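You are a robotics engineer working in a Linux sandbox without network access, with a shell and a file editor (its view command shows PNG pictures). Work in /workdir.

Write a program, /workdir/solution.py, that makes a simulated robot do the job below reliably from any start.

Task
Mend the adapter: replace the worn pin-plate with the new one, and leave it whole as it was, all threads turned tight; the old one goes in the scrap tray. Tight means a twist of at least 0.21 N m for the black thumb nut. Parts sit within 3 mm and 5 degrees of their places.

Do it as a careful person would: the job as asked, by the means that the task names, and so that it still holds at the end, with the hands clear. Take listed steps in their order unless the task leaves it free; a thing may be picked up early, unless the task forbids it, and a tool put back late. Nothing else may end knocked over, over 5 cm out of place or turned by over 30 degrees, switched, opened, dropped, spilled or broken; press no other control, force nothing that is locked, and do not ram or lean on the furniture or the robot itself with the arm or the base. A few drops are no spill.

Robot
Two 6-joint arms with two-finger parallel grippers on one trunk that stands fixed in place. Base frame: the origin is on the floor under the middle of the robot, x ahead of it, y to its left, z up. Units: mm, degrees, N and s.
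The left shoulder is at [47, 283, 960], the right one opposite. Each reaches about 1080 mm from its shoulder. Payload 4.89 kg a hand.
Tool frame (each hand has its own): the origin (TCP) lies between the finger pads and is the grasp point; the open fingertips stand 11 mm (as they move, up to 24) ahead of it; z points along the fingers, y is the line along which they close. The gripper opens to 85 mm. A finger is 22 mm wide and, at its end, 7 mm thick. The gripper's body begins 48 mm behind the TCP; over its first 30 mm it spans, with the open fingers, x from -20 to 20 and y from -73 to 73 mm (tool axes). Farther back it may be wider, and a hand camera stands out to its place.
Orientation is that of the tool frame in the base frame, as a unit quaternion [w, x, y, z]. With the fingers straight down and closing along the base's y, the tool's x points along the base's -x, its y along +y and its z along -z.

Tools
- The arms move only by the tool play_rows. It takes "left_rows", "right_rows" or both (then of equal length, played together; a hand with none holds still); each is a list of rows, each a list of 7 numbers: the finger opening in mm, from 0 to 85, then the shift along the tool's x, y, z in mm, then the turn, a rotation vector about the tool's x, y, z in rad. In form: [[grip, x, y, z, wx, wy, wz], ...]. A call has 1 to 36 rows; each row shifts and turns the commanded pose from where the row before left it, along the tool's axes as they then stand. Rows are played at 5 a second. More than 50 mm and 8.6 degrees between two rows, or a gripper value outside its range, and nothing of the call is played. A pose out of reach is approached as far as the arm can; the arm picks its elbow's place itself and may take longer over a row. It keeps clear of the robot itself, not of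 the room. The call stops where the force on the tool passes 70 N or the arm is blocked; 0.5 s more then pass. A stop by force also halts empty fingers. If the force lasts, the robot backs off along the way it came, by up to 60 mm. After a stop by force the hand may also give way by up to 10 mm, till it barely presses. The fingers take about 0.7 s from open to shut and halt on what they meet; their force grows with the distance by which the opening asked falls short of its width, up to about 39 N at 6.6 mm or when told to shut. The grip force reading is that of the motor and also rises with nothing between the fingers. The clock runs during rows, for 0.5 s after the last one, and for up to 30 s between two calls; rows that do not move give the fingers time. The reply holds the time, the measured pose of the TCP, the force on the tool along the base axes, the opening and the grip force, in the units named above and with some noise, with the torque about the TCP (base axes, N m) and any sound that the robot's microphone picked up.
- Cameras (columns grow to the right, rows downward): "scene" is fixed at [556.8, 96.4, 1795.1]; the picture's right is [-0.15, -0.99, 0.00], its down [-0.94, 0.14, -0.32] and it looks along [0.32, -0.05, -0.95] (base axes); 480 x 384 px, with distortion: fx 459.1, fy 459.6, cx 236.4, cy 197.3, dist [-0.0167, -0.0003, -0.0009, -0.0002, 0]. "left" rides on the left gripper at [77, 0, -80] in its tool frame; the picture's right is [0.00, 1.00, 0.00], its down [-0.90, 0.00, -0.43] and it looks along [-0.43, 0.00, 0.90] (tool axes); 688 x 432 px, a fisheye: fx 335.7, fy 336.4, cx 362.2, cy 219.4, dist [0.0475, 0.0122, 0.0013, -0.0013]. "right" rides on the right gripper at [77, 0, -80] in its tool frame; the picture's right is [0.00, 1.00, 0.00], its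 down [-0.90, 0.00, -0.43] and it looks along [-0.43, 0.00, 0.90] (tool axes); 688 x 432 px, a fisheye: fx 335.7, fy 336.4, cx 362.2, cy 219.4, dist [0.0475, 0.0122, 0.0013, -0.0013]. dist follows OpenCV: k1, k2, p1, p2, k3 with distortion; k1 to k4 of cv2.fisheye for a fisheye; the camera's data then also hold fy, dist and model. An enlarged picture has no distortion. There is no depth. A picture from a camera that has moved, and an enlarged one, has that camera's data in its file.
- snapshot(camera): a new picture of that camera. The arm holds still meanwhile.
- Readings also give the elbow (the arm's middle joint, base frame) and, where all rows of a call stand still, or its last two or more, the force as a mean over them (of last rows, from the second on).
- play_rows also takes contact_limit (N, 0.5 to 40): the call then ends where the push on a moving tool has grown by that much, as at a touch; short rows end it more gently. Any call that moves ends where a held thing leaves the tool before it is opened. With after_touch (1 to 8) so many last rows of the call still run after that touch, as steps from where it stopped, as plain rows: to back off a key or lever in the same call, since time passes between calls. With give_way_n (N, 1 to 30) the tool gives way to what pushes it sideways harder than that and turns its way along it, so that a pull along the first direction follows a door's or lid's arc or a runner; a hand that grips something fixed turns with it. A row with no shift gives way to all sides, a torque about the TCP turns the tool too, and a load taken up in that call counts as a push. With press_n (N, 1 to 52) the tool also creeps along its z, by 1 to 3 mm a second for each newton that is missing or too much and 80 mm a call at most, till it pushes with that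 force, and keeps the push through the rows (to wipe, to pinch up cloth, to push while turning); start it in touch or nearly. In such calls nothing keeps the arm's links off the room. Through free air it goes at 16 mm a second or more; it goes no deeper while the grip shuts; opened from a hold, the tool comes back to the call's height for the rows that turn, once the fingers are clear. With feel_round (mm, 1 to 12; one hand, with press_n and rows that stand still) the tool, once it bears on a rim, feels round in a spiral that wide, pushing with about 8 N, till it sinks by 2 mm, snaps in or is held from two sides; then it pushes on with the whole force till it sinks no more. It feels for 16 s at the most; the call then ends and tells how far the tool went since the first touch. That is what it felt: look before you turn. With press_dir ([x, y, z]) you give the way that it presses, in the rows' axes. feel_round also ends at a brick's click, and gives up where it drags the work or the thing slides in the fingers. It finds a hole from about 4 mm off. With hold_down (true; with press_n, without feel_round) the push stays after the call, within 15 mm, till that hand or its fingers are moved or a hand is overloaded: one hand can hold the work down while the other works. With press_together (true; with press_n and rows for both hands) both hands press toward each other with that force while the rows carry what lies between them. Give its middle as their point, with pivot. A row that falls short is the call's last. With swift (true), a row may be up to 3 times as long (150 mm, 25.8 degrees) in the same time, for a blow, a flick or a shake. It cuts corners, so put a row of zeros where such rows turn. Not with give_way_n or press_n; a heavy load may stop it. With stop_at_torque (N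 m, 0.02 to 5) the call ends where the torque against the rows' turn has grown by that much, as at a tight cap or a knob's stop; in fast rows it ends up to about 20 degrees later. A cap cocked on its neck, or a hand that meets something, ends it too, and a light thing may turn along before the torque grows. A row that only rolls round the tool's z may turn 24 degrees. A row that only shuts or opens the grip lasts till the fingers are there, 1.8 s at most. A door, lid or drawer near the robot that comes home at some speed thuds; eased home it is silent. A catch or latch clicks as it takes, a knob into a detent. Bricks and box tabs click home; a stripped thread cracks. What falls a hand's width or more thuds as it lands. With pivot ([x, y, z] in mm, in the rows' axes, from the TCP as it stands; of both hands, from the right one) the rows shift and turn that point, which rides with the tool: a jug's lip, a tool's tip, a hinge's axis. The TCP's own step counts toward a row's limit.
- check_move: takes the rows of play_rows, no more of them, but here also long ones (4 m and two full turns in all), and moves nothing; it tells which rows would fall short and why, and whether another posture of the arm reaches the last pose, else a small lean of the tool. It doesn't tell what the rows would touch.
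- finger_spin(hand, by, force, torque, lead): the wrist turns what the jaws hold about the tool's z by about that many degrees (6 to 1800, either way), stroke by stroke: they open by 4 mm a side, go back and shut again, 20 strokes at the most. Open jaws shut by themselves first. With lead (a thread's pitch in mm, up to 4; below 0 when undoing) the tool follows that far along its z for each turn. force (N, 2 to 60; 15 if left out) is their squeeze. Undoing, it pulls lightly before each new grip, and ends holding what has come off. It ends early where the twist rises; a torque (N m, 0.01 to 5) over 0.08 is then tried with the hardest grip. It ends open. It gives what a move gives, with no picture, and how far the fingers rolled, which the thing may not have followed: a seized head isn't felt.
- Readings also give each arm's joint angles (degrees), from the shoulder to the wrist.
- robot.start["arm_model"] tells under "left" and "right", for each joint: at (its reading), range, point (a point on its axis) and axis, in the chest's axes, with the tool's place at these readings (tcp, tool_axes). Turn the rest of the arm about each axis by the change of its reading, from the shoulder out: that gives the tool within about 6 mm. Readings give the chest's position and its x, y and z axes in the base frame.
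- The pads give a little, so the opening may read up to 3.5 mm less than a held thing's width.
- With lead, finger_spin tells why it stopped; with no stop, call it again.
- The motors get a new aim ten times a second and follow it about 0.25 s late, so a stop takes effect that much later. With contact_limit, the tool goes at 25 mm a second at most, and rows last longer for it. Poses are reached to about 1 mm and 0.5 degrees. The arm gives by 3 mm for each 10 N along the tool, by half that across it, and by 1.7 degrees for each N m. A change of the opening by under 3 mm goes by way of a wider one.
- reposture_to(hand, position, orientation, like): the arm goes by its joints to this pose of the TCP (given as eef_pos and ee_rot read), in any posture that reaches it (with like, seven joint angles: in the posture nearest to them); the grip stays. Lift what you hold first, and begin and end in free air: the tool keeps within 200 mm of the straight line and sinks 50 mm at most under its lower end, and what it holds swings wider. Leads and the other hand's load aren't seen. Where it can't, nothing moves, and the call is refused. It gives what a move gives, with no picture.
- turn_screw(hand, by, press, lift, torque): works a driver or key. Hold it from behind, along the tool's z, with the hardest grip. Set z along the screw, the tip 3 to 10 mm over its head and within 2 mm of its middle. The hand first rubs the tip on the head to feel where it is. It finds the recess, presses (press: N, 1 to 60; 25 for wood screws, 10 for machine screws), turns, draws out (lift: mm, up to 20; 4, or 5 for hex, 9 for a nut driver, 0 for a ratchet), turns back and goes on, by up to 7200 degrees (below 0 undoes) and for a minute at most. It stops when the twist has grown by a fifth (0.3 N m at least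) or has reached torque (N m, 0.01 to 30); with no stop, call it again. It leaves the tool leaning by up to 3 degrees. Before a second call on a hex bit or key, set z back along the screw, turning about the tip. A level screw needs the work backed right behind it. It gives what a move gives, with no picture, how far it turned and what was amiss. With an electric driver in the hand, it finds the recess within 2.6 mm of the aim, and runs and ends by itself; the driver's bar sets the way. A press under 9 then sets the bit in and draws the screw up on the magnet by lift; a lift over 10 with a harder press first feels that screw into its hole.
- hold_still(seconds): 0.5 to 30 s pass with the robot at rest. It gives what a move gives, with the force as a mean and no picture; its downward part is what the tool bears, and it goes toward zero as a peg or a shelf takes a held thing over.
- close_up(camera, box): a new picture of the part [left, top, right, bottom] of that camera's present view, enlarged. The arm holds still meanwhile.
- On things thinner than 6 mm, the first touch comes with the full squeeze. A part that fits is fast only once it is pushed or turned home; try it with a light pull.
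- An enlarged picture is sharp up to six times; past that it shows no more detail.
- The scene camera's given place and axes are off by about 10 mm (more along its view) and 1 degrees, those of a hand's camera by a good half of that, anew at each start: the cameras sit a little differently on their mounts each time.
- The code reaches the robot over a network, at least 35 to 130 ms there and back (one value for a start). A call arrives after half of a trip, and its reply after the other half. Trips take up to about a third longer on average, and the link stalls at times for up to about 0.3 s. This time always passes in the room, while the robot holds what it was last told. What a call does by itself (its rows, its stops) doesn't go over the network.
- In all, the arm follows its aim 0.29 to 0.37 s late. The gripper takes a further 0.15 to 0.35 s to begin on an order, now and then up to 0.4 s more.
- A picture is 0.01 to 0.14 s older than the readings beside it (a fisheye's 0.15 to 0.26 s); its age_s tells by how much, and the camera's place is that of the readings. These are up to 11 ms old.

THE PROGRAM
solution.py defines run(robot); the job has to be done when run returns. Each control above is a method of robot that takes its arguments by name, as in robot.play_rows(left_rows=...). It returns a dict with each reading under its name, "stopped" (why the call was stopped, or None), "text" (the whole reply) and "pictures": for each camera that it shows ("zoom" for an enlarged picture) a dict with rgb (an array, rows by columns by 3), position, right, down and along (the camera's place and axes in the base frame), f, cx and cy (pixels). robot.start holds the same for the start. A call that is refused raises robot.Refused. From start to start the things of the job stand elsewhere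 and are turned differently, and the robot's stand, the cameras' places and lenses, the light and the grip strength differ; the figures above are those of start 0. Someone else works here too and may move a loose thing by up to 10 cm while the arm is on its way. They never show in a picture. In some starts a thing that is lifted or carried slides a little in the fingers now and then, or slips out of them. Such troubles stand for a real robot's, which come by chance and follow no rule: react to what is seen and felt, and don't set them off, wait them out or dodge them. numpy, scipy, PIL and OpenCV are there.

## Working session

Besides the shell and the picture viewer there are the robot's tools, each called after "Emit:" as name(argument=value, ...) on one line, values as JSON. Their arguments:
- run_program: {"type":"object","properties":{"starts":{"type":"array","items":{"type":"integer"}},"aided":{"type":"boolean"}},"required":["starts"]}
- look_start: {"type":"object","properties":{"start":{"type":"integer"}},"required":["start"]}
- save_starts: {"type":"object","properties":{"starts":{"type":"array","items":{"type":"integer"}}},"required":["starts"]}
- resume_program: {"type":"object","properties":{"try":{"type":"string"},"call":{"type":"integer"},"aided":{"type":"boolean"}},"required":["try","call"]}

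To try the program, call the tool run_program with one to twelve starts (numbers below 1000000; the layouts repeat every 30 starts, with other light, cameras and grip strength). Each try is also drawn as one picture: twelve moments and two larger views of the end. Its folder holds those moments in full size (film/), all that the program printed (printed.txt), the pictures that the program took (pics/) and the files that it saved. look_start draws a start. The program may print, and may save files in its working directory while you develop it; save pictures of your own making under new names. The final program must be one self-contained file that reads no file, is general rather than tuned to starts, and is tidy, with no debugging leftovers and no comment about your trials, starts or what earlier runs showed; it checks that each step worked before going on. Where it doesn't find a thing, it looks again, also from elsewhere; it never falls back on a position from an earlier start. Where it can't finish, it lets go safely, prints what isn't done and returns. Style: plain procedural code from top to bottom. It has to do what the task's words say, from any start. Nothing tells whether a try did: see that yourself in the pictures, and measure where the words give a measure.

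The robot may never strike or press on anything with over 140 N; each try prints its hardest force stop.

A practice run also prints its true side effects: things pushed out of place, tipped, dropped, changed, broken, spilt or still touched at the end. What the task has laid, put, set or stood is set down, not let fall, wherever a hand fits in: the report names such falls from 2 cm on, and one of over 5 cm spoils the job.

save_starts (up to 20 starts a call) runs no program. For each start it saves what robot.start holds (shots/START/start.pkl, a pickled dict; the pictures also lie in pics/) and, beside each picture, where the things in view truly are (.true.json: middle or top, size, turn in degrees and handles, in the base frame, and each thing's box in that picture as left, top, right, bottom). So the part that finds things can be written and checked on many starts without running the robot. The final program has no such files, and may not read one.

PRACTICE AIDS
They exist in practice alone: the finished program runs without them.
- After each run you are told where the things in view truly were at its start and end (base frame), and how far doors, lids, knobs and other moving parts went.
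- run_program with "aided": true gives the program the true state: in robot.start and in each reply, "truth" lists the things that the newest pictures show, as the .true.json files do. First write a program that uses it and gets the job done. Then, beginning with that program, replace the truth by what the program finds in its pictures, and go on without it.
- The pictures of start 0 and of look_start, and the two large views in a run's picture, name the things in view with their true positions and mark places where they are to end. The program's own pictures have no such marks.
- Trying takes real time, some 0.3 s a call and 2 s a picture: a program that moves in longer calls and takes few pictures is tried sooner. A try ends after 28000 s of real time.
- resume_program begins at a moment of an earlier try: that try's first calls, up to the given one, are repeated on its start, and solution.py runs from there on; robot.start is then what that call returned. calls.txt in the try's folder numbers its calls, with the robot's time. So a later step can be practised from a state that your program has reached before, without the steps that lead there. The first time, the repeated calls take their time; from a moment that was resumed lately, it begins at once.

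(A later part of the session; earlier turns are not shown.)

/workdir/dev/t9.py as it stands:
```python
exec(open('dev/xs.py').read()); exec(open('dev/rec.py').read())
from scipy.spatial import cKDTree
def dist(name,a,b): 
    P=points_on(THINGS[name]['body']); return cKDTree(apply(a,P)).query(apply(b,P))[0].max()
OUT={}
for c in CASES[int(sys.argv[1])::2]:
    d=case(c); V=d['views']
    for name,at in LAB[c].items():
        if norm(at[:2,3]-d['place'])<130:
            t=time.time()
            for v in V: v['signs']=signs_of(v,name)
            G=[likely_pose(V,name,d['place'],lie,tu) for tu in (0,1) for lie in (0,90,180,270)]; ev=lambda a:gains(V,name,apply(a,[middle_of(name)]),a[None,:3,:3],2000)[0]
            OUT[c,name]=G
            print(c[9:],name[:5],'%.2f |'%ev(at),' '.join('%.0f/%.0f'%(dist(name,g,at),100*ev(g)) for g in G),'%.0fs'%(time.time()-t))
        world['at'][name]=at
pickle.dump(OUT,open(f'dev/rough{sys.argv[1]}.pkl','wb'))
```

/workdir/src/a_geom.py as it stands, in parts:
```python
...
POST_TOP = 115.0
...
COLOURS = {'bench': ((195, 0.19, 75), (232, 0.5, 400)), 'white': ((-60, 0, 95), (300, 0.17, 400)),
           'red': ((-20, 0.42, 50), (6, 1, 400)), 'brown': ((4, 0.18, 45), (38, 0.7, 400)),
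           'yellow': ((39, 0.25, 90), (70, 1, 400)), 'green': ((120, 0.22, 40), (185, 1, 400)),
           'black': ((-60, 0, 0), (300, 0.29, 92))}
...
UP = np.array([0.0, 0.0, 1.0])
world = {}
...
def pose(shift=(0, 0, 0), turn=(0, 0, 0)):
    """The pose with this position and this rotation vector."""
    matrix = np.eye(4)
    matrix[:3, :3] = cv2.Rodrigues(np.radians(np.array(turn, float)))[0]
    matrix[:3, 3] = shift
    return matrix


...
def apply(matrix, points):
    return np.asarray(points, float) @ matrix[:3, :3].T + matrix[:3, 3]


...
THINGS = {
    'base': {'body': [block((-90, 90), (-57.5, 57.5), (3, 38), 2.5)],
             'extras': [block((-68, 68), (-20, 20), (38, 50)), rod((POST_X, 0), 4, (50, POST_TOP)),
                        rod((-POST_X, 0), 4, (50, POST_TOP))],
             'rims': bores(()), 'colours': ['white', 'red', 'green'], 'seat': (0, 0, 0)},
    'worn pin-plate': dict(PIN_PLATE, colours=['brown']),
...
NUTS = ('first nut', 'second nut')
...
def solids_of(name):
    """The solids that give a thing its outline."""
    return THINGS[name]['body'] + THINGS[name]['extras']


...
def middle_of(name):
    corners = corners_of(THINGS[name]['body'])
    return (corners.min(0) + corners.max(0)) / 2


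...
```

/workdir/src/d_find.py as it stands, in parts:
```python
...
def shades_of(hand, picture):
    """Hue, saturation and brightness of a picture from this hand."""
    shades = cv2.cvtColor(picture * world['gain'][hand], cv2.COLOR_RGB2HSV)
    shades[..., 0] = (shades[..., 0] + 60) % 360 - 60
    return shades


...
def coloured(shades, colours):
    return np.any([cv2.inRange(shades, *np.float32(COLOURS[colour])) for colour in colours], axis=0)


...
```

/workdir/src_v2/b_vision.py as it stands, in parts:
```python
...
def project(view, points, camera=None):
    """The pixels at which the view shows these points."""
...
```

```bash
cd /workdir && cat > dev/rec.py <<'E'
from scipy.optimize import minimize
COLOURS['sooty']=((-60,0,0),(300,0.36,68)); NUT_COL=['black','sooty']
for n in NUTS: THINGS[n]['colours']=NUT_COL

def silhouette(view, solids, at):
    """The pixels that solids at this pose cover."""
    mask = np.zeros(view['rgb'].shape[:2], np.uint8)
    for solid in solids:
        outline = project(view, apply(at, solid['edges'][:, 0])).round().astype(np.int32)
        cv2.fillConvexPoly(mask, cv2.convexHull(outline), 1)
    return mask


def signs_of(view, name):
    """How much each pixel speaks for the thing, from -1 to 1.

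    Its colour tells little where a known thing has that too, or in a patch that runs out of
    the picture. Another colour tells little where the thing may be hidden.
    """
    shades = shades_of(view['hand'], view['smooth'])
    own = coloured(shades, THINGS[name]['colours'])
    patches = cv2.connectedComponents(np.uint8(own), connectivity=4)[1]
    shared = np.isin(patches, np.append(patches[[0, -1]], patches[:, [0, -1]]))
    screened = silhouette(view, view['fingers'], view['tool']) > 0
    for other, at in sorted(world['at'].items(), key=lambda pair: pair[1][2, 3]):
        covered = cv2.dilate(silhouette(view, solids_of(other), at), None, iterations=2) > 0
        shared[covered] = coloured(shades, THINGS[other]['colours'][:1+(other in NUTS)])[covered]
        screened |= covered
    signs = np.float32(np.where(own, 1 - 0.95 * shared, 0.4 * screened - 0.6))
    return cv2.GaussianBlur(signs, (0, 0), 1.0)


def gain(views, name, at):
    return sum(np.sum(view['signs'], where=silhouette(view, THINGS[name]['body'], at) > 0) for view in views)
def gain(views, name, at):
    masks = [silhouette(view, THINGS[name]['body'], at) for view in views]
    return sum(cv2.mean(view['signs'], mask)[0] * cv2.countNonZero(mask) for view, mask in zip(views, masks))


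def likely_pose(views, name, place, lie, tumbled):
    """The pose near a place at which a thing, rolled by this angle, best matches the colours."""
    def placed(values):
        return (pose(values[:3], values[5] * UP) @ pose(turn=(0, values[4] * tumbled, 0))
                @ pose(turn=(lie + values[3] * tumbled, 0, 0)) @ centred)

    def loss(values):
        return -gain(views, name, placed(values))

    random, centred = np.random.default_rng(lie), pose(-middle_of(name))
    middles = random.uniform((-150, -150, 0), (150, 150, POST_TOP + 20), (100000, 3)) + (*place, world['bench'])
    signs = sum(map_coordinates(view['signs'], project(view, middles).T[::-1], order=0) for view in views)
    starts = np.c_[middles[np.argsort(-random.normal(signs, 0.3))[:150]], random.uniform(-1, 1, (150, 3)) * (30, 40, 180)]
    best = min(starts, key=loss)
    for step in (15, 5):
        simplex = np.r_[[best], best + step * np.eye(6)]
        best = minimize(loss, best, method='Nelder-Mead', options={'initial_simplex': simplex, 'maxfev': 150}).x
    return placed(best)
E
sed -i "s/ev=lambda a:.*/ev=lambda a:gain(V,name,a)\/gain(V,name,at)/; s/'%.2f |'%ev(at)/'%.0f |'%gain(V,name,at)/" dev/t9.py
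export OMP_NUM_THREADS=1; python dev/t9.py 0 > /tmp/a0 & python dev/t9.py 1 > /tmp/a1; wait; sort -k2,2 /tmp/a0 /tmp/a1
```

```text
12/038 board 8828 | 6/98 38/68 7/98 38/68 15/96 25/95 2/100 24/95 3s
12/040 board 8882 | 7/98 39/68 6/98 39/68 1/100 1/100 2/100 25/96 3s
12/078 board 7008 | 2/101 39/63 2/101 39/62 8/100 22/93 3/102 24/93 3s
20/015 board 8758 | 1/100 37/78 1/100 37/78 2/101 26/94 2/101 27/94 3s
20/016 board 8803 | 1/100 38/78 1/100 37/78 3/101 27/94 5/101 26/94 4s
21/016 board 8028 | 11/94 38/66 13/94 40/66 3/101 2/101 2/101 27/94 3s
21/018 board 8020 | 12/94 40/67 12/94 40/67 3/101 26/94 3/101 3/101 3s
21/327 board 8398 | 15/93 42/60 15/93 41/60 2/101 25/93 2/101 23/93 3s
22/016 board 6728 | 2/100 37/78 2/100 36/78 4/101 26/96 5/101 27/96 3s
22/018 board 6654 | 1/100 37/79 2/100 37/79 3/101 29/95 3/101 27/95 3s
6/025 board 6849 | 4/101 38/71 3/101 38/71 4/101 26/97 5/102 25/97 3s
6/027 board 6816 | 3/100 38/71 3/101 38/71 3/101 25/97 5/101 26/97 3s
8/032 board 7659 | 1/100 37/74 1/100 38/74 3/101 23/96 2/101 27/96 3s
8/034 board 7584 | 1/100 37/73 1/100 37/72 3/101 2/101 2/101 27/96 3s
12/031 bridg 19610 | 3/101 16/74 15/72 17/99 5/102 17/99 20/99 19/99 5s
13/041 bridg 13273 | 5/103 24/91 17/101 20/91 15/112 32/110 30/110 14/112 5s
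13/042 bridg 12312 | 6/104 16/99 17/102 16/99 15/115 23/113 22/113 15/115 5s
15/026 bridg 27074 | 3/101 14/74 15/73 15/74 5/102 20/99 19/99 19/99 5s
19/013 bridg 11034 | 5/104 19/98 15/98 16/97 17/121 28/120 27/118 15/121 5s
19/015 bridg 10191 | 8/105 16/100 16/99 16/99 17/119 26/121 25/121 17/99 5s
19/043 bridg 18560 | 18/88 15/62 3/101 14/96 23/90 4/101 4/101 15/98 5s
19/045 bridg 13676 | 16/81 14/100 5/101 14/100 15/100 13/98 7/102 14/101 5s
23/033 bridg 15569 | 18/101 24/88 25/71 23/73 17/101 31/95 48/60 43/90 5s
12/007 first 2450 | 140/103 16/103 140/103 140/106 139/108 16/103 140/107 16/103 4s
12/010 first 2616 | 144/102 146/104 144/101 147/105 8/108 144/107 145/107 145/109 4s
12/018 first 2535 | 2/101 16/103 117/95 119/91 9/110 16/101 16/108 118/94 4s
15/007 first 2094 | 123/110 123/113 124/113 122/115 123/117 16/107 124/118 123/117 4s
7/043 first 2157 | 9/101 149/106 2/101 146/104 144/105 144/107 150/107 142/105 4s
7/055 first 1698 | 11/101 16/106 2/101 15/112 15/117 16/108 11/118 17/106 4s
7/091 first 1763 | 11/103 17/104 3/103 16/112 187/101 16/104 9/117 16/113 4s
8/007 first 2821 | 2/101 16/101 9/101 15/101 6/105 16/102 16/100 7/105 4s
8/010 first 2827 | 2/101 17/99 9/101 17/99 6/105 17/102 16/102 16/101 4s
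8/020 first 2984 | 1/101 16/97 8/101 16/89 5/103 17/101 15/101 8/102 4s
12/038 guide 33323 | 13/97 44/73 13/97 45/73 3/101 34/96 3/101 3/101 3s
12/040 guide 33050 | 12/97 44/73 13/97 43/73 3/101 30/96 4/101 31/96 3s
12/081 guide 37025 | 14/97 48/70 14/97 47/70 4/101 26/96 4/101 28/96 3s
20/015 guide 40299 | 6/103 43/82 6/103 44/82 9/103 9/103 8/103 8/103 4s
20/016 guide 40101 | 7/103 44/82 6/103 44/82 8/103 8/103 8/103 8/103 4s
21/016 guide 24046 | 28/95 50/75 28/95 49/75 3/101 40/94 3/101 38/94 3s
21/018 guide 24334 | 27/95 49/75 27/95 50/75 6/101 42/95 3/101 36/94 4s
21/327 guide 22560 | 31/93 48/72 31/93 49/72 3/101 32/92 4/101 4/101 3s
22/016 guide 6712 | 3/103 38/70 3/103 40/70 45/94 75/96 11/104 97/98 3s
22/018 guide 6441 | 3/104 40/71 4/104 37/71 4/106 78/98 11/103 74/98 3s
6/025 guide 30907 | 1/101 42/71 2/101 40/71 3/101 30/95 2/101 28/95 3s
6/027 guide 30406 | 1/100 42/71 1/100 42/71 3/101 32/95 4/101 29/95 3s
8/032 guide 30445 | 1/101 42/74 2/100 41/73 4/101 32/95 2/101 30/95 3s
8/034 guide 30634 | 1/100 42/74 2/101 43/74 2/101 22/95 3/101 20/95 3s
19/029 new p 51076 | 24/94 34/64 24/94 34/64 4/100 2/100 1/100 6/100 3s
13/010 secon 2476 | 2/101 16/100 9/101 16/98 9/101 11/100 12/105 16/101 4s
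13/014 secon 2450 | 2/101 16/101 8/101 17/101 7/105 16/103 16/102 17/103 4s
6/010 secon 2787 | 10/102 16/98 3/102 16/90 14/105 16/103 7/102 18/103 4s
6/016 secon 932 | 197/118 190/127 192/117 210/138 269/138 191/133 257/138 238/133 3s
13/063 worn  32389 | 3/102 37/60 3/102 37/60 7/102 7/102 6/102 22/99 3s
23/019 worn  21163 | 2/101 36/92 2/101 36/92 3/101 37/94 2/101 34/95 3s
23/053 worn  24477 | 2/101 36/70 3/101 36/70 11/102 24/99 11/102 33/99 3s
7/019 worn  21698 | 4/102 37/72 4/102 36/72 7/105 30/98 29/98 29/98 3s
```

```bash
cd /workdir; ls; ls dev src runs; wc -l src/*.py; nproc; free -g
```

```text
dev
pics
runs
shots
solution.py
src
src_v1
src_v2
start0
dev:
base.py
base2.py
build.py
collect.py
cols.py
hook.py
label.py
labels.pkl
lg.sh
m1.png
m2.png
m3.png
meas.py
meas2.py
mont.py
mount0.pkl
mounts.pkl
mp.py
nuts.py
off.py
rec.py
rough0.pkl
rough1.pkl
sl.py
summ.py
t1.py
t2.py
t3.py
t4.py
t5.py
t6.py
t7.py
t8.py
t9.py
xa.py
xs.py

runs:
003_start0
004_start0
005_start0
006_start0
007_start0
008_start16
008_start18
009_start2
009_start3
009_start4
009_start9
010_start10
010_start14
010_start17
010_start25
011_start16
011_start18
011_start3
011_start4
012_start1
012_start11
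012_start16
012_start18
012_start20
012_start3
012_start4
012_start5
013_start1
014_start5
015_start12
015_start13
015_start15
015_start19
015_start21
015_start22
015_start23
015_start6
015_start7
015_start8

src:
a_geom.py
b_vision.py
c_motion.py
d_find.py
e_handle.py
f_job.py
  321 src/a_geom.py
  149 src/b_vision.py
  180 src/c_motion.py
  287 src/d_find.py
  364 src/e_handle.py
   93 src/f_job.py
 1394 total
2
               total        used        free      shared  buff/cache   available
Mem:               3           0           3           0           0           3
Swap:              0           0           0
```

```bash
cd /workdir; cat src/a_geom.py src/b_vision.py
```

```text
"""Replace the worn pin-plate of the board adapter and put the old one in the scrap tray.

Things are located by fitting their outlines to pictures from the hand cameras, whose mounts
are measured first. A pose is a 4 x 4 matrix; lengths are in mm and angles in degrees.
"""
from contextlib import suppress
from functools import lru_cache
from itertools import cycle, islice, product

import cv2
import numpy as np
from numpy.linalg import inv, norm
from scipy.ndimage import map_coordinates
from scipy.optimize import least_squares
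from scipy.spatial.transform import Rotation

WORKER, HELPER = 'left', 'right'    # the hand on the adapter's side, and that on the tray's
RESTS = {WORKER: (600, 380, 1080), HELPER: (550, -380, 1080)}
LOOKOUTS = {WORKER: ((750, 280), (750, 50), (780, 480), (640, 250)),
            HELPER: ((800, -200), (740, -20), (640, -200))}
BENCH_GUESS = 740.0      # usual bench height; the real one is measured
POST_X = 56.0            # the posts stand this far from the adapter's middle
POST_TOP = 115.0
TRAY_FLOOR = 4.0
THREAD = 7.0             # how far a nut runs on its thread
PITCH = 1.25
ARM_LENGTH = 817.0       # upper arm and forearm together
WRIST_LINK = 100.0       # between two joints of the wrist
HAND_LENGTH = 242.0      # from the last of them to the TCP
WRIST = 167.0            # how far the wrist is rolled either way
TWIST_AIM = 0.34         # N m
TWIST_ENOUGH = 0.27      # N m: the 0.21 asked for, and the sensor's noise
CLEAR = 10.0             # kept over other things on the way
HOVER = 25.0             # the last look before a grip is taken from this much higher
FINGER_PLAY = 11.0       # the fingers open this much wider than what they take
GOOD_FIT = 0.6           # share of a thing's outline that a picture has to confirm
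SURE_FIT = 0.7           # the same for a thing that could be anywhere

# The least and the most of hue, saturation and brightness, once the bench has its usual colour.
BENCH_COLOUR = (105, 126, 150)
COLOURS = {'bench': ((195, 0.19, 75), (232, 0.5, 400)), 'white': ((-60, 0, 95), (300, 0.17, 400)),
           'red': ((-20, 0.42, 50), (6, 1, 400)), 'brown': ((4, 0.18, 45), (38, 0.7, 400)),
           'yellow': ((39, 0.25, 90), (70, 1, 400)), 'green': ((120, 0.22, 40), (185, 1, 400)),
           'black': ((-60, 0, 0), (300, 0.29, 92))}
CELL = 2.5               # the size of a cell in the map of the bench
MAP = np.dstack(np.meshgrid(np.arange(450, 1150, CELL), np.arange(-500, 800, CELL)))
UP = np.array([0.0, 0.0, 1.0])

world = {}


class Trouble(Exception):
    """A step has not worked."""


# ---------------------------------------------------------------- geometry

def pose(shift=(0, 0, 0), turn=(0, 0, 0)):
    """The pose with this position and this rotation vector."""
    matrix = np.eye(4)
    matrix[:3, :3] = cv2.Rodrigues(np.radians(np.array(turn, float)))[0]
    matrix[:3, 3] = shift
    return matrix


def turn_of(matrix):
    return Rotation.from_matrix(matrix[:3, :3]).as_rotvec(degrees=True)


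def yaw_of(matrix):
    return np.degrees(np.arctan2(matrix[1, 0], matrix[0, 0]))


def tilt_of(matrix):
    return np.degrees(np.arccos(np.clip(matrix[2, 2], -1, 1)))


def raised(matrix, height):
    return pose((0, 0, height)) @ matrix


def apply(matrix, points):
    return np.asarray(points, float) @ matrix[:3, :3].T + matrix[:3, 3]


def unit(vectors):
    return vectors / np.maximum(norm(vectors, axis=-1, keepdims=True), 1e-9)


def turn_between(one, other):
    """The shortest rotation vector that takes one direction to the other."""
    normal = np.cross(one, other)
    return unit(normal) * np.degrees(np.arctan2(norm(normal), np.dot(one, other)))


def agree(one, other, shift, angle):
    """Whether two poses differ by less than this shift and this angle."""
    change = inv(one) @ other
    return norm(change[:3, 3]) < shift and norm(turn_of(change)) < angle


def prism(polygon, low, high, bevel):
    """A convex solid: its corners, its face planes and points along its edges.

    Each edge point comes with the edge's direction and the normals of its two faces.
    """
    count = len(polygon)
    foot, top = np.c_[polygon, np.full(count, low)], np.c_[polygon, np.full(count, high)]
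    sides = unit(np.cross(np.roll(foot, -1, 0) - foot, UP))
    edges = []
    for i in range(count):
        j = (i + 1) % count
        for a, b, other in ((top[i], top[j], UP), (foot[i], foot[j], -UP),
                            (foot[j], top[j], sides[j])):
            steps = max(1, round(norm(b - a) / 2.5))
            edges += [(a + (b - a) * (k + 0.5) / steps, unit(b - a), sides[i], other)
                      for k in range(steps)]
    return {'corners': np.r_[foot, top], 'normals': np.r_[sides, [UP, -UP]], 'bevel': bevel,
            'offsets': np.r_[np.sum(sides * foot, 1), high, -low], 'edges': np.array(edges)}


def block(xs, ys, zs, bevel=0.3):
    (x0, x1), (y0, y1) = sorted(xs), sorted(ys)
    return prism(np.array([[x0, y0], [x1, y0], [x1, y1], [x0, y1]], float), *zs, bevel)


def circle(count):
    angles = np.arange(count) * 2 * np.pi / count
    return np.c_[np.cos(angles), np.sin(angles)]


def rod(middle, radius, zs, sides=8, bevel=0.0):
    return prism(middle + circle(sides) * radius / np.cos(np.pi / sides), *zs, bevel)


def bores(zs, *holes):
    """Points on the rims of holes given as (x, y, radius), each with the rim's direction."""
    return np.array([((x + radius * c, y + radius * s, z), (-s, c, 0))
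                     for x, y, radius in holes for z in zs for c, s in circle(round(3 * radius))]
                    ).reshape(-1, 2, 3)


# Each thing in its own frame: the origin under its middle, x toward the post with the collar.
# body: the solids that have its colours; extras: its other solids; seat: its place on the base;
# entry: the height over its seat from which it is free; holds: the pose and the size of boxes
# that the fingers can take across their y; slant: how it leans when it stands on end.
PIN_PLATE = {'body': [block((-70, 70), (-25, 25), (0, 12))], 'extras': [],
             'rims': bores((0, 12), (POST_X, 0, 7.0), (-POST_X, 0, 4.8)),
             'seat': (0, 0, 50), 'entry': POST_TOP - 50,
             'holds': [(pose((0, 0, 6)), (140, 50, 12))]}
NUT = {'body': [rod((0, 0), 14.6, (5, 16), 32, 0.8), rod((0, 0), 8, (0, 5), 16)], 'extras': [],
       'rims': bores((0, 16), (0, 0, 4.3)), 'colours': ['black'],
       'entry': POST_TOP - 104, 'holds': [(pose((0, 0, 10.5)), (0, 29.5, 11))]}
THINGS = {
    'base': {'body': [block((-90, 90), (-57.5, 57.5), (3, 38), 2.5)],
             'extras': [block((-68, 68), (-20, 20), (38, 50)), rod((POST_X, 0), 4, (50, POST_TOP)),
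                        rod((-POST_X, 0), 4, (50, POST_TOP))],
             'rims': bores(()), 'colours': ['white', 'red', 'green'], 'seat': (0, 0, 0)},
    'worn pin-plate': dict(PIN_PLATE, colours=['brown']),
    'new pin-plate': dict(PIN_PLATE, colours=['yellow']),
    'guide plate': {'body': [block((-70.3, 70.3), (-27.2, 27.2), (0, 10))], 'extras': [],
                    'rims': bores((0, 10), (POST_X, 0, 6.7), (-POST_X, 0, 4.8)),
                    'colours': ['white', 'green'], 'seat': (0, 0, 62), 'entry': POST_TOP - 62,
                    'holds': [(pose((0, 0, 5)), (140, 54, 10))]},
    'board': {'body': [block((-34.1, 34.1), (-22, 22), (0, 1.6))],
              'extras': [block((-12, 12), (-13, 9), (1.6, 13.6), 0.8),
                         block((22, 30), (12, 19), (1.6, 2.8)),
                         block((-33, -26), (8, 20), (1.6, 7.6))],
              'rims': bores((0, 1.6), (28, -15.5, 2.8), (-28, -15.5, 2.8)), 'colours': ['green'],
              'seat': (0, 0, 72), 'entry': 8, 'holds': [(pose((0, -2, 7.6)), (24, 22, 12))]},
    'bridge': {'body': [block((-70, 70), (-12, 12), (22, 32), 0.6),
                        block((44, 68), (-12, 12), (0, 22), 0.6),
                        block((-68, -44), (-12, 12), (0, 22), 0.6)], 'extras': [],
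               'rims': bores((0, 32), (POST_X, 0, 5.2), (-POST_X, 0, 5.2)), 'colours': ['red'],
               'seat': (0, 0, 72), 'entry': POST_TOP - 72, 'slant': 2 / 22,
               'holds': [(pose((0, 0, 27)), (140, 24, 10)),
                         (pose((POST_X, 0, 16), (90, 0, 0)), (24, 32, 24)),
                         (pose((-POST_X, 0, 16), (90, 0, 0)), (24, 32, 24))]},
    'first nut': dict(NUT, seat=(POST_X, 0, 104)),
    'second nut': dict(NUT, seat=(-POST_X, 0, 104)),
    'scrap tray': {'body': [block((-100, 100), (-60, 60), (0, 35), 1.5)], 'extras': [],
                   'rims': bores(()), 'colours': ['red']},
}
TRAY_SHELL = [block((-100, 100), (-60, 60), (0, TRAY_FLOOR)),
              block((-100, 100), (56, 60), (0, 35)), block((-100, 100), (-60, -56), (0, 35)),
              block((96, 100), (-60, 60), (0, 35)), block((-100, -96), (-60, 60), (0, 35))]
HAND_AND_CAMERA = [block((-45, 45), (-45, 45), (-180, -80)),
                   block((20, 110), (-30, 30), (-130, -55))]
NUTS = ('first nut', 'second nut')
AS_FOUND = ('base', 'worn pin-plate', 'guide plate', 'board', 'bridge') + NUTS
MENDED = ('base', 'new pin-plate', 'guide plate', 'board', 'bridge') + NUTS[::-1]


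def solids_of(name):
    """The solids that give a thing its outline."""
    return THINGS[name]['body'] + THINGS[name]['extras']


def matter_of(name):
    """The solids of a thing that stand in the way of a look or a finger."""
    return TRAY_SHELL if name == 'scrap tray' else solids_of(name)


def corners_of(solids):
    return np.vstack([solid['corners'] for solid in solids])


def points_on(solids):
    """Points along all edges of these solids."""
    return np.vstack([solid['edges'][:, 0] for solid in solids])


def points_of(name, at):
    return apply(at, points_on(matter_of(name)))


def middle_of(name):
    corners = corners_of(THINGS[name]['body'])
    return (corners.min(0) + corners.max(0)) / 2


def fingertip(opening):
    """How far the fingertips stand ahead of the TCP; they swing on links as they shut."""
    return np.sqrt(57.5 ** 2 - (opening / 2 - 5.5) ** 2) - 33.0


@lru_cache
def finger_solids(opening):
    tip, gap = fingertip(opening), opening / 2
    return [block((-wide, wide), (side * gap, side * (gap + thick)), zs)
            for side in (1, -1)
            for wide, thick, zs in ((11, 8, (tip - 10, tip)), (11, 15, (tip - 32, tip - 10)),
                                    (20, max(31, 62 - gap), (-80, tip - 32)))]


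def hand_solids(opening):
    return finger_solids(opening) + HAND_AND_CAMERA


def depth_in(solids, at, points):
    """How deep the points reach into solids that have this pose; below zero if they don't."""
    local = apply(inv(at), points)
    return max((solid['offsets'] - local @ solid['normals'].T).min(1).max() for solid in solids)


def shaded(points, eye, solid, grown):
    """Which points the solid, grown by that much, hides from the eye (all in its frame)."""
    room = solid['offsets'] + grown - solid['normals'] @ eye
    rate = (points - eye) @ solid['normals'].T
    crossing = room / np.where(np.abs(rate) < 1e-9, 1e-9, rate)
    enters = np.where(rate <= -1e-9, crossing, 0).max(1)
    leaves = np.where(rate > -1e-9, crossing, 1).min(1)
    return enters < np.minimum(leaves, 1)


# ---------------------------------------------------------------- where things are

def carrier_of(name):
    return 'guide plate' if name == 'board' else 'base'


def seat_of(name):
    """Where a part belongs, going by the part whose posts or pins locate it."""
    carrier = carrier_of(name)
    return world['at'][carrier] @ pose(np.subtract(THINGS[name]['seat'], THINGS[carrier]['seat']))


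def height_over(name, place):
    return world['at'][name][2, 3] - place[2, 3]


def is_mounted(name):
    """Whether a part is on its posts or pins, at whatever height."""
    if 'entry' not in THINGS[name] or carrier_of(name) not in world['at']:
        return False
    off = inv(seat_of(name)) @ world['at'][name]
    return bool(norm(off[:2, 3]) < 4 and -4 < off[2, 3] < THINGS[name]['entry'] - 1
                and tilt_of(off) < 15)


def is_seated(name):
    """Whether a part lies right down in its place; which way a round or even one points is free."""
    at, seat = world['at'][name], seat_of(name)
    yaws = {'bridge': (0, 180), **dict.fromkeys(NUTS, [yaw_of(inv(seat) @ at)])}.get(name, [0])
    return any(agree(at, seat @ pose(turn=(0, 0, yaw)), 2.5, 4) for yaw in yaws)


def lies_flat(name):
    at = world['at'][name]
    return tilt_of(at) < 4 and abs(at[2, 3] - world['bench']) < 2.5


def with_riders(name, at):
    """The poses of a thing and of all that is mounted on it, once it has this pose."""
    poses = {name: at}
    for rider, place in world['at'].items():
        if carrier_of(rider) == name and is_mounted(rider):
            poses.update(with_riders(rider, at @ inv(world['at'][name]) @ place))
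    return poses


def others_than(name):
    """The poses of all known things but this one and its riders."""
    skipped = with_riders(name, np.eye(4))
    return {other: at for other, at in world['at'].items() if other not in skipped}


def obstacles(name):
    return np.vstack([np.empty((0, 3))] + [points_of(*pair) for pair in others_than(name).items()])


def depth_round(name, points):
    """How deep the points reach into the bench or into the things round the named one."""
    return max(world['bench'] - points[:, 2].min(),
               *(depth_in(matter_of(other), at, points) for other, at in others_than(name).items()))


def overlap(name, solids, at):
    """How deep solids at this pose and what is round the named thing reach into each other."""
    return max(depth_round(name, apply(at, points_on(solids))),
               depth_in(solids, at, obstacles(name)))
# ---------------------------------------------------------------- fitting things to pictures

def camera_of(view):
    return view['tool'] @ world['mount'][view['hand']]


def project(view, points, camera=None):
    """The pixels at which the view shows these points."""
    camera = camera_of(view) if camera is None else camera
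    local = (points - camera[:3, 3]) @ camera[:3, :3]
    if view.get('model') == 'fisheye':
        aside = np.maximum(norm(local[:, :2], axis=1), 1e-9)
        angle = np.minimum(np.arctan2(aside, local[:, 2]), 1.4)
        scale = angle * np.polyval(np.r_[view['dist'][::-1], 1], angle ** 2) / aside
    else:
        scale = 1 / np.maximum(local[:, 2], 1.0)
    focal = np.array([view['f'], view.get('fy', view['f'])])
    return local[:, :2] * scale[:, None] * focal + [view['cx'], view['cy']]


def in_sight(view, points, scene):
    """Which points lie in the picture, hidden neither by the fingers nor by a solid thing."""
    eye = camera_of(view)[:3, 3]
    pixels = project(view, points)
    seen = np.all((pixels > 4) & (pixels < np.array(view['rgb'].shape[1::-1]) - 5), axis=1)
    screens = [(view['tool'], view['fingers'], 1.0)]
    screens += [(at, matter_of(name), -0.8) for name, at in scene.items()]
    for at, solids, grown in screens:
        local = apply(inv(at), np.r_[points, [eye]])
        for solid in solids:
            seen &= ~shaded(local[:-1], local[-1], solid, grown)
    return seen


def contour(view, name, scene):
    """The visible points of a thing's outline and rims, with their normals in the picture."""
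    at, rims = scene[name], THINGS[name]['rims']
    eye = apply(inv(at), camera_of(view)[:3, 3])
    points, ways = [rims[:, 0]], [rims[:, 1]]
    for solid in solids_of(name):
        point, way, one, two = solid['edges'].transpose(1, 0, 2)
        sight = eye - point
        outline = np.sum(one * sight, 1) * np.sum(two * sight, 1) < 0
        out = unit(np.cross(way, sight))
        out *= np.sign(np.sum(out * (one + two), 1))[:, None]
        inset = (one + two) / (1 + np.sum(one * two, 1))[:, None]
        points.append((point + solid['bevel'] * (out - inset))[outline])
        ways.append(way[outline])
    points, ways = np.vstack(points), np.vstack(ways)
    seen = in_sight(view, apply(at, points), scene)
    points, ahead = apply(at, points[seen]), apply(at, points[seen] + 0.1 * ways[seen])
    along = unit(project(view, ahead) - project(view, points))
    return points, along[:, ::-1] * [1, -1]


def nearest_edges(view, pixels, normals, reach):
    """How far along each normal the picture has an edge, and whether it has one at all."""
    steps = np.arange(-reach - 1.5, reach + 1.6, 0.5)
    profile = 0
    for aside in (-2, 0, 2):
        start = pixels + aside * normals[:, ::-1] * [1, -1]
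        grid = (start[:, None] + steps[:, None] * normals[:, None]).astype(np.float32)
        profile += cv2.remap(view['smooth'], grid, None, cv2.INTER_CUBIC,
                             borderMode=cv2.BORDER_REPLICATE) / 3
    slope = norm(profile[:, 2:] - profile[:, :-2], axis=2)
    before, here, after = slope[:, :-2], slope[:, 1:-1], slope[:, 2:]
    steps = steps[2:-2]
    peaks = (here >= before) & (here > after) & (here > 0.02)
    merit = peaks * here * np.exp(-(steps / reach) ** 2)
    rows, best = np.arange(len(pixels)), merit.argmax(1)
    before, here, after = before[rows, best], here[rows, best], after[rows, best]
    fine = 0.25 * (after - before) / np.maximum(2 * here - before - after, 1e-9)
    return steps[best] + np.clip(fine, -0.25, 0.25), peaks[rows, best]


def match_edges(views, names, scene, reach):
    """For each view: the outline points, their normals, the edges found and which were found."""
    matches = []
    for view in views:
        points, normals = map(np.vstack, zip(*[contour(view, name, scene) for name in names]))
        if len(points):
            pixels = project(view, points)
            offsets, found = nearest_edges(view, pixels, normals, reach)
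            matches.append((view, points, normals, pixels + offsets[:, None] * normals, found))
    return matches


def support(views, guess):
    """The share of the guessed outline that lies on edges, in the direction where it is least."""
    expected, confirmed = np.eye(2) * 2, np.zeros((2, 2))
    for _, _, normals, _, found in match_edges(views, list(guess), {**world['at'], **guess}, 2):
        expected += normals.T @ normals
        confirmed += normals[found].T @ normals[found]
    return np.linalg.eigvals(inv(expected) @ confirmed).real.min()


def fit_edges(views, guess, freedom, reaches, mount_freedom=(0,) * 6):
    """Move the guessed things, as one, till their outline lies on the pictures' edges.

    freedom says how far the first thing may be off, along and about the axes of the room or,
    if it is held, of the tool. With mount_freedom the camera's place on its hand is corrected
    as well. Edges are sought within each of the reaches in turn. Returns the new poses.
    """
    hand, first = views[0]['hand'], next(iter(guess))
    axes = turn_of(views[0]['tool']) * (world['held'].get(hand) == first)
    pivot, mount = pose(apply(guess[first], middle_of(first)), axes), world['mount'][hand]
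    spread = np.r_[freedom, mount_freedom].astype(float)
    basis = np.diag(spread)[spread > 0]
    amounts = np.zeros(len(basis))

    def changes(values):
        change = values @ basis
        return (pivot @ pose(change[:3], change[3:6]) @ inv(pivot),
                mount @ pose(change[6:9], change[9:]))

    def misses(values, matches, undo):
        shift, camera = changes(values)
        return np.concatenate([
            np.sum((project(view, apply(shift @ undo, points), view['tool'] @ camera) - edges)
                   * normals, 1)[found] for view, points, normals, edges, found in matches])

    fitted = guess
    for reach in reaches:
        undo = inv(changes(amounts)[0])
        matches = match_edges(views, list(guess), {**world['at'], **fitted}, reach)
        if not matches:
            break
        miss = misses(amounts, matches, undo)
        slopes = np.array([(misses(amounts + nudge, matches, undo) - miss) / 1e-4
                           for nudge in np.eye(len(basis)) * 1e-4])
        step = np.zeros(len(basis))
        for tolerance in np.geomspace(reach, reach / 5, 8):
            weighted = slopes / (1 + ((miss + step @ slopes) / tolerance) ** 2) ** 2 / 8
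            step = -np.linalg.solve(weighted @ slopes.T + np.eye(len(basis)),
                                    weighted @ miss + amounts)
        amounts += step
        shift, world['mount'][hand] = changes(amounts)
        fitted = {name: shift @ at for name, at in guess.items()}
    return fitted


def best_fit(view, guesses, freedom):
    """The support and the poses of whichever guess can be brought to fit the picture best."""
    fits = [fit_edges([view], guess, freedom, reaches)
            for guess in guesses for reaches in ((6, 3, 2), (28, 20, 12, 6, 3, 2))]
    return max(((support([view], fit), fit) for fit in fits), key=lambda pair: pair[0],
               default=(0, {}))
```

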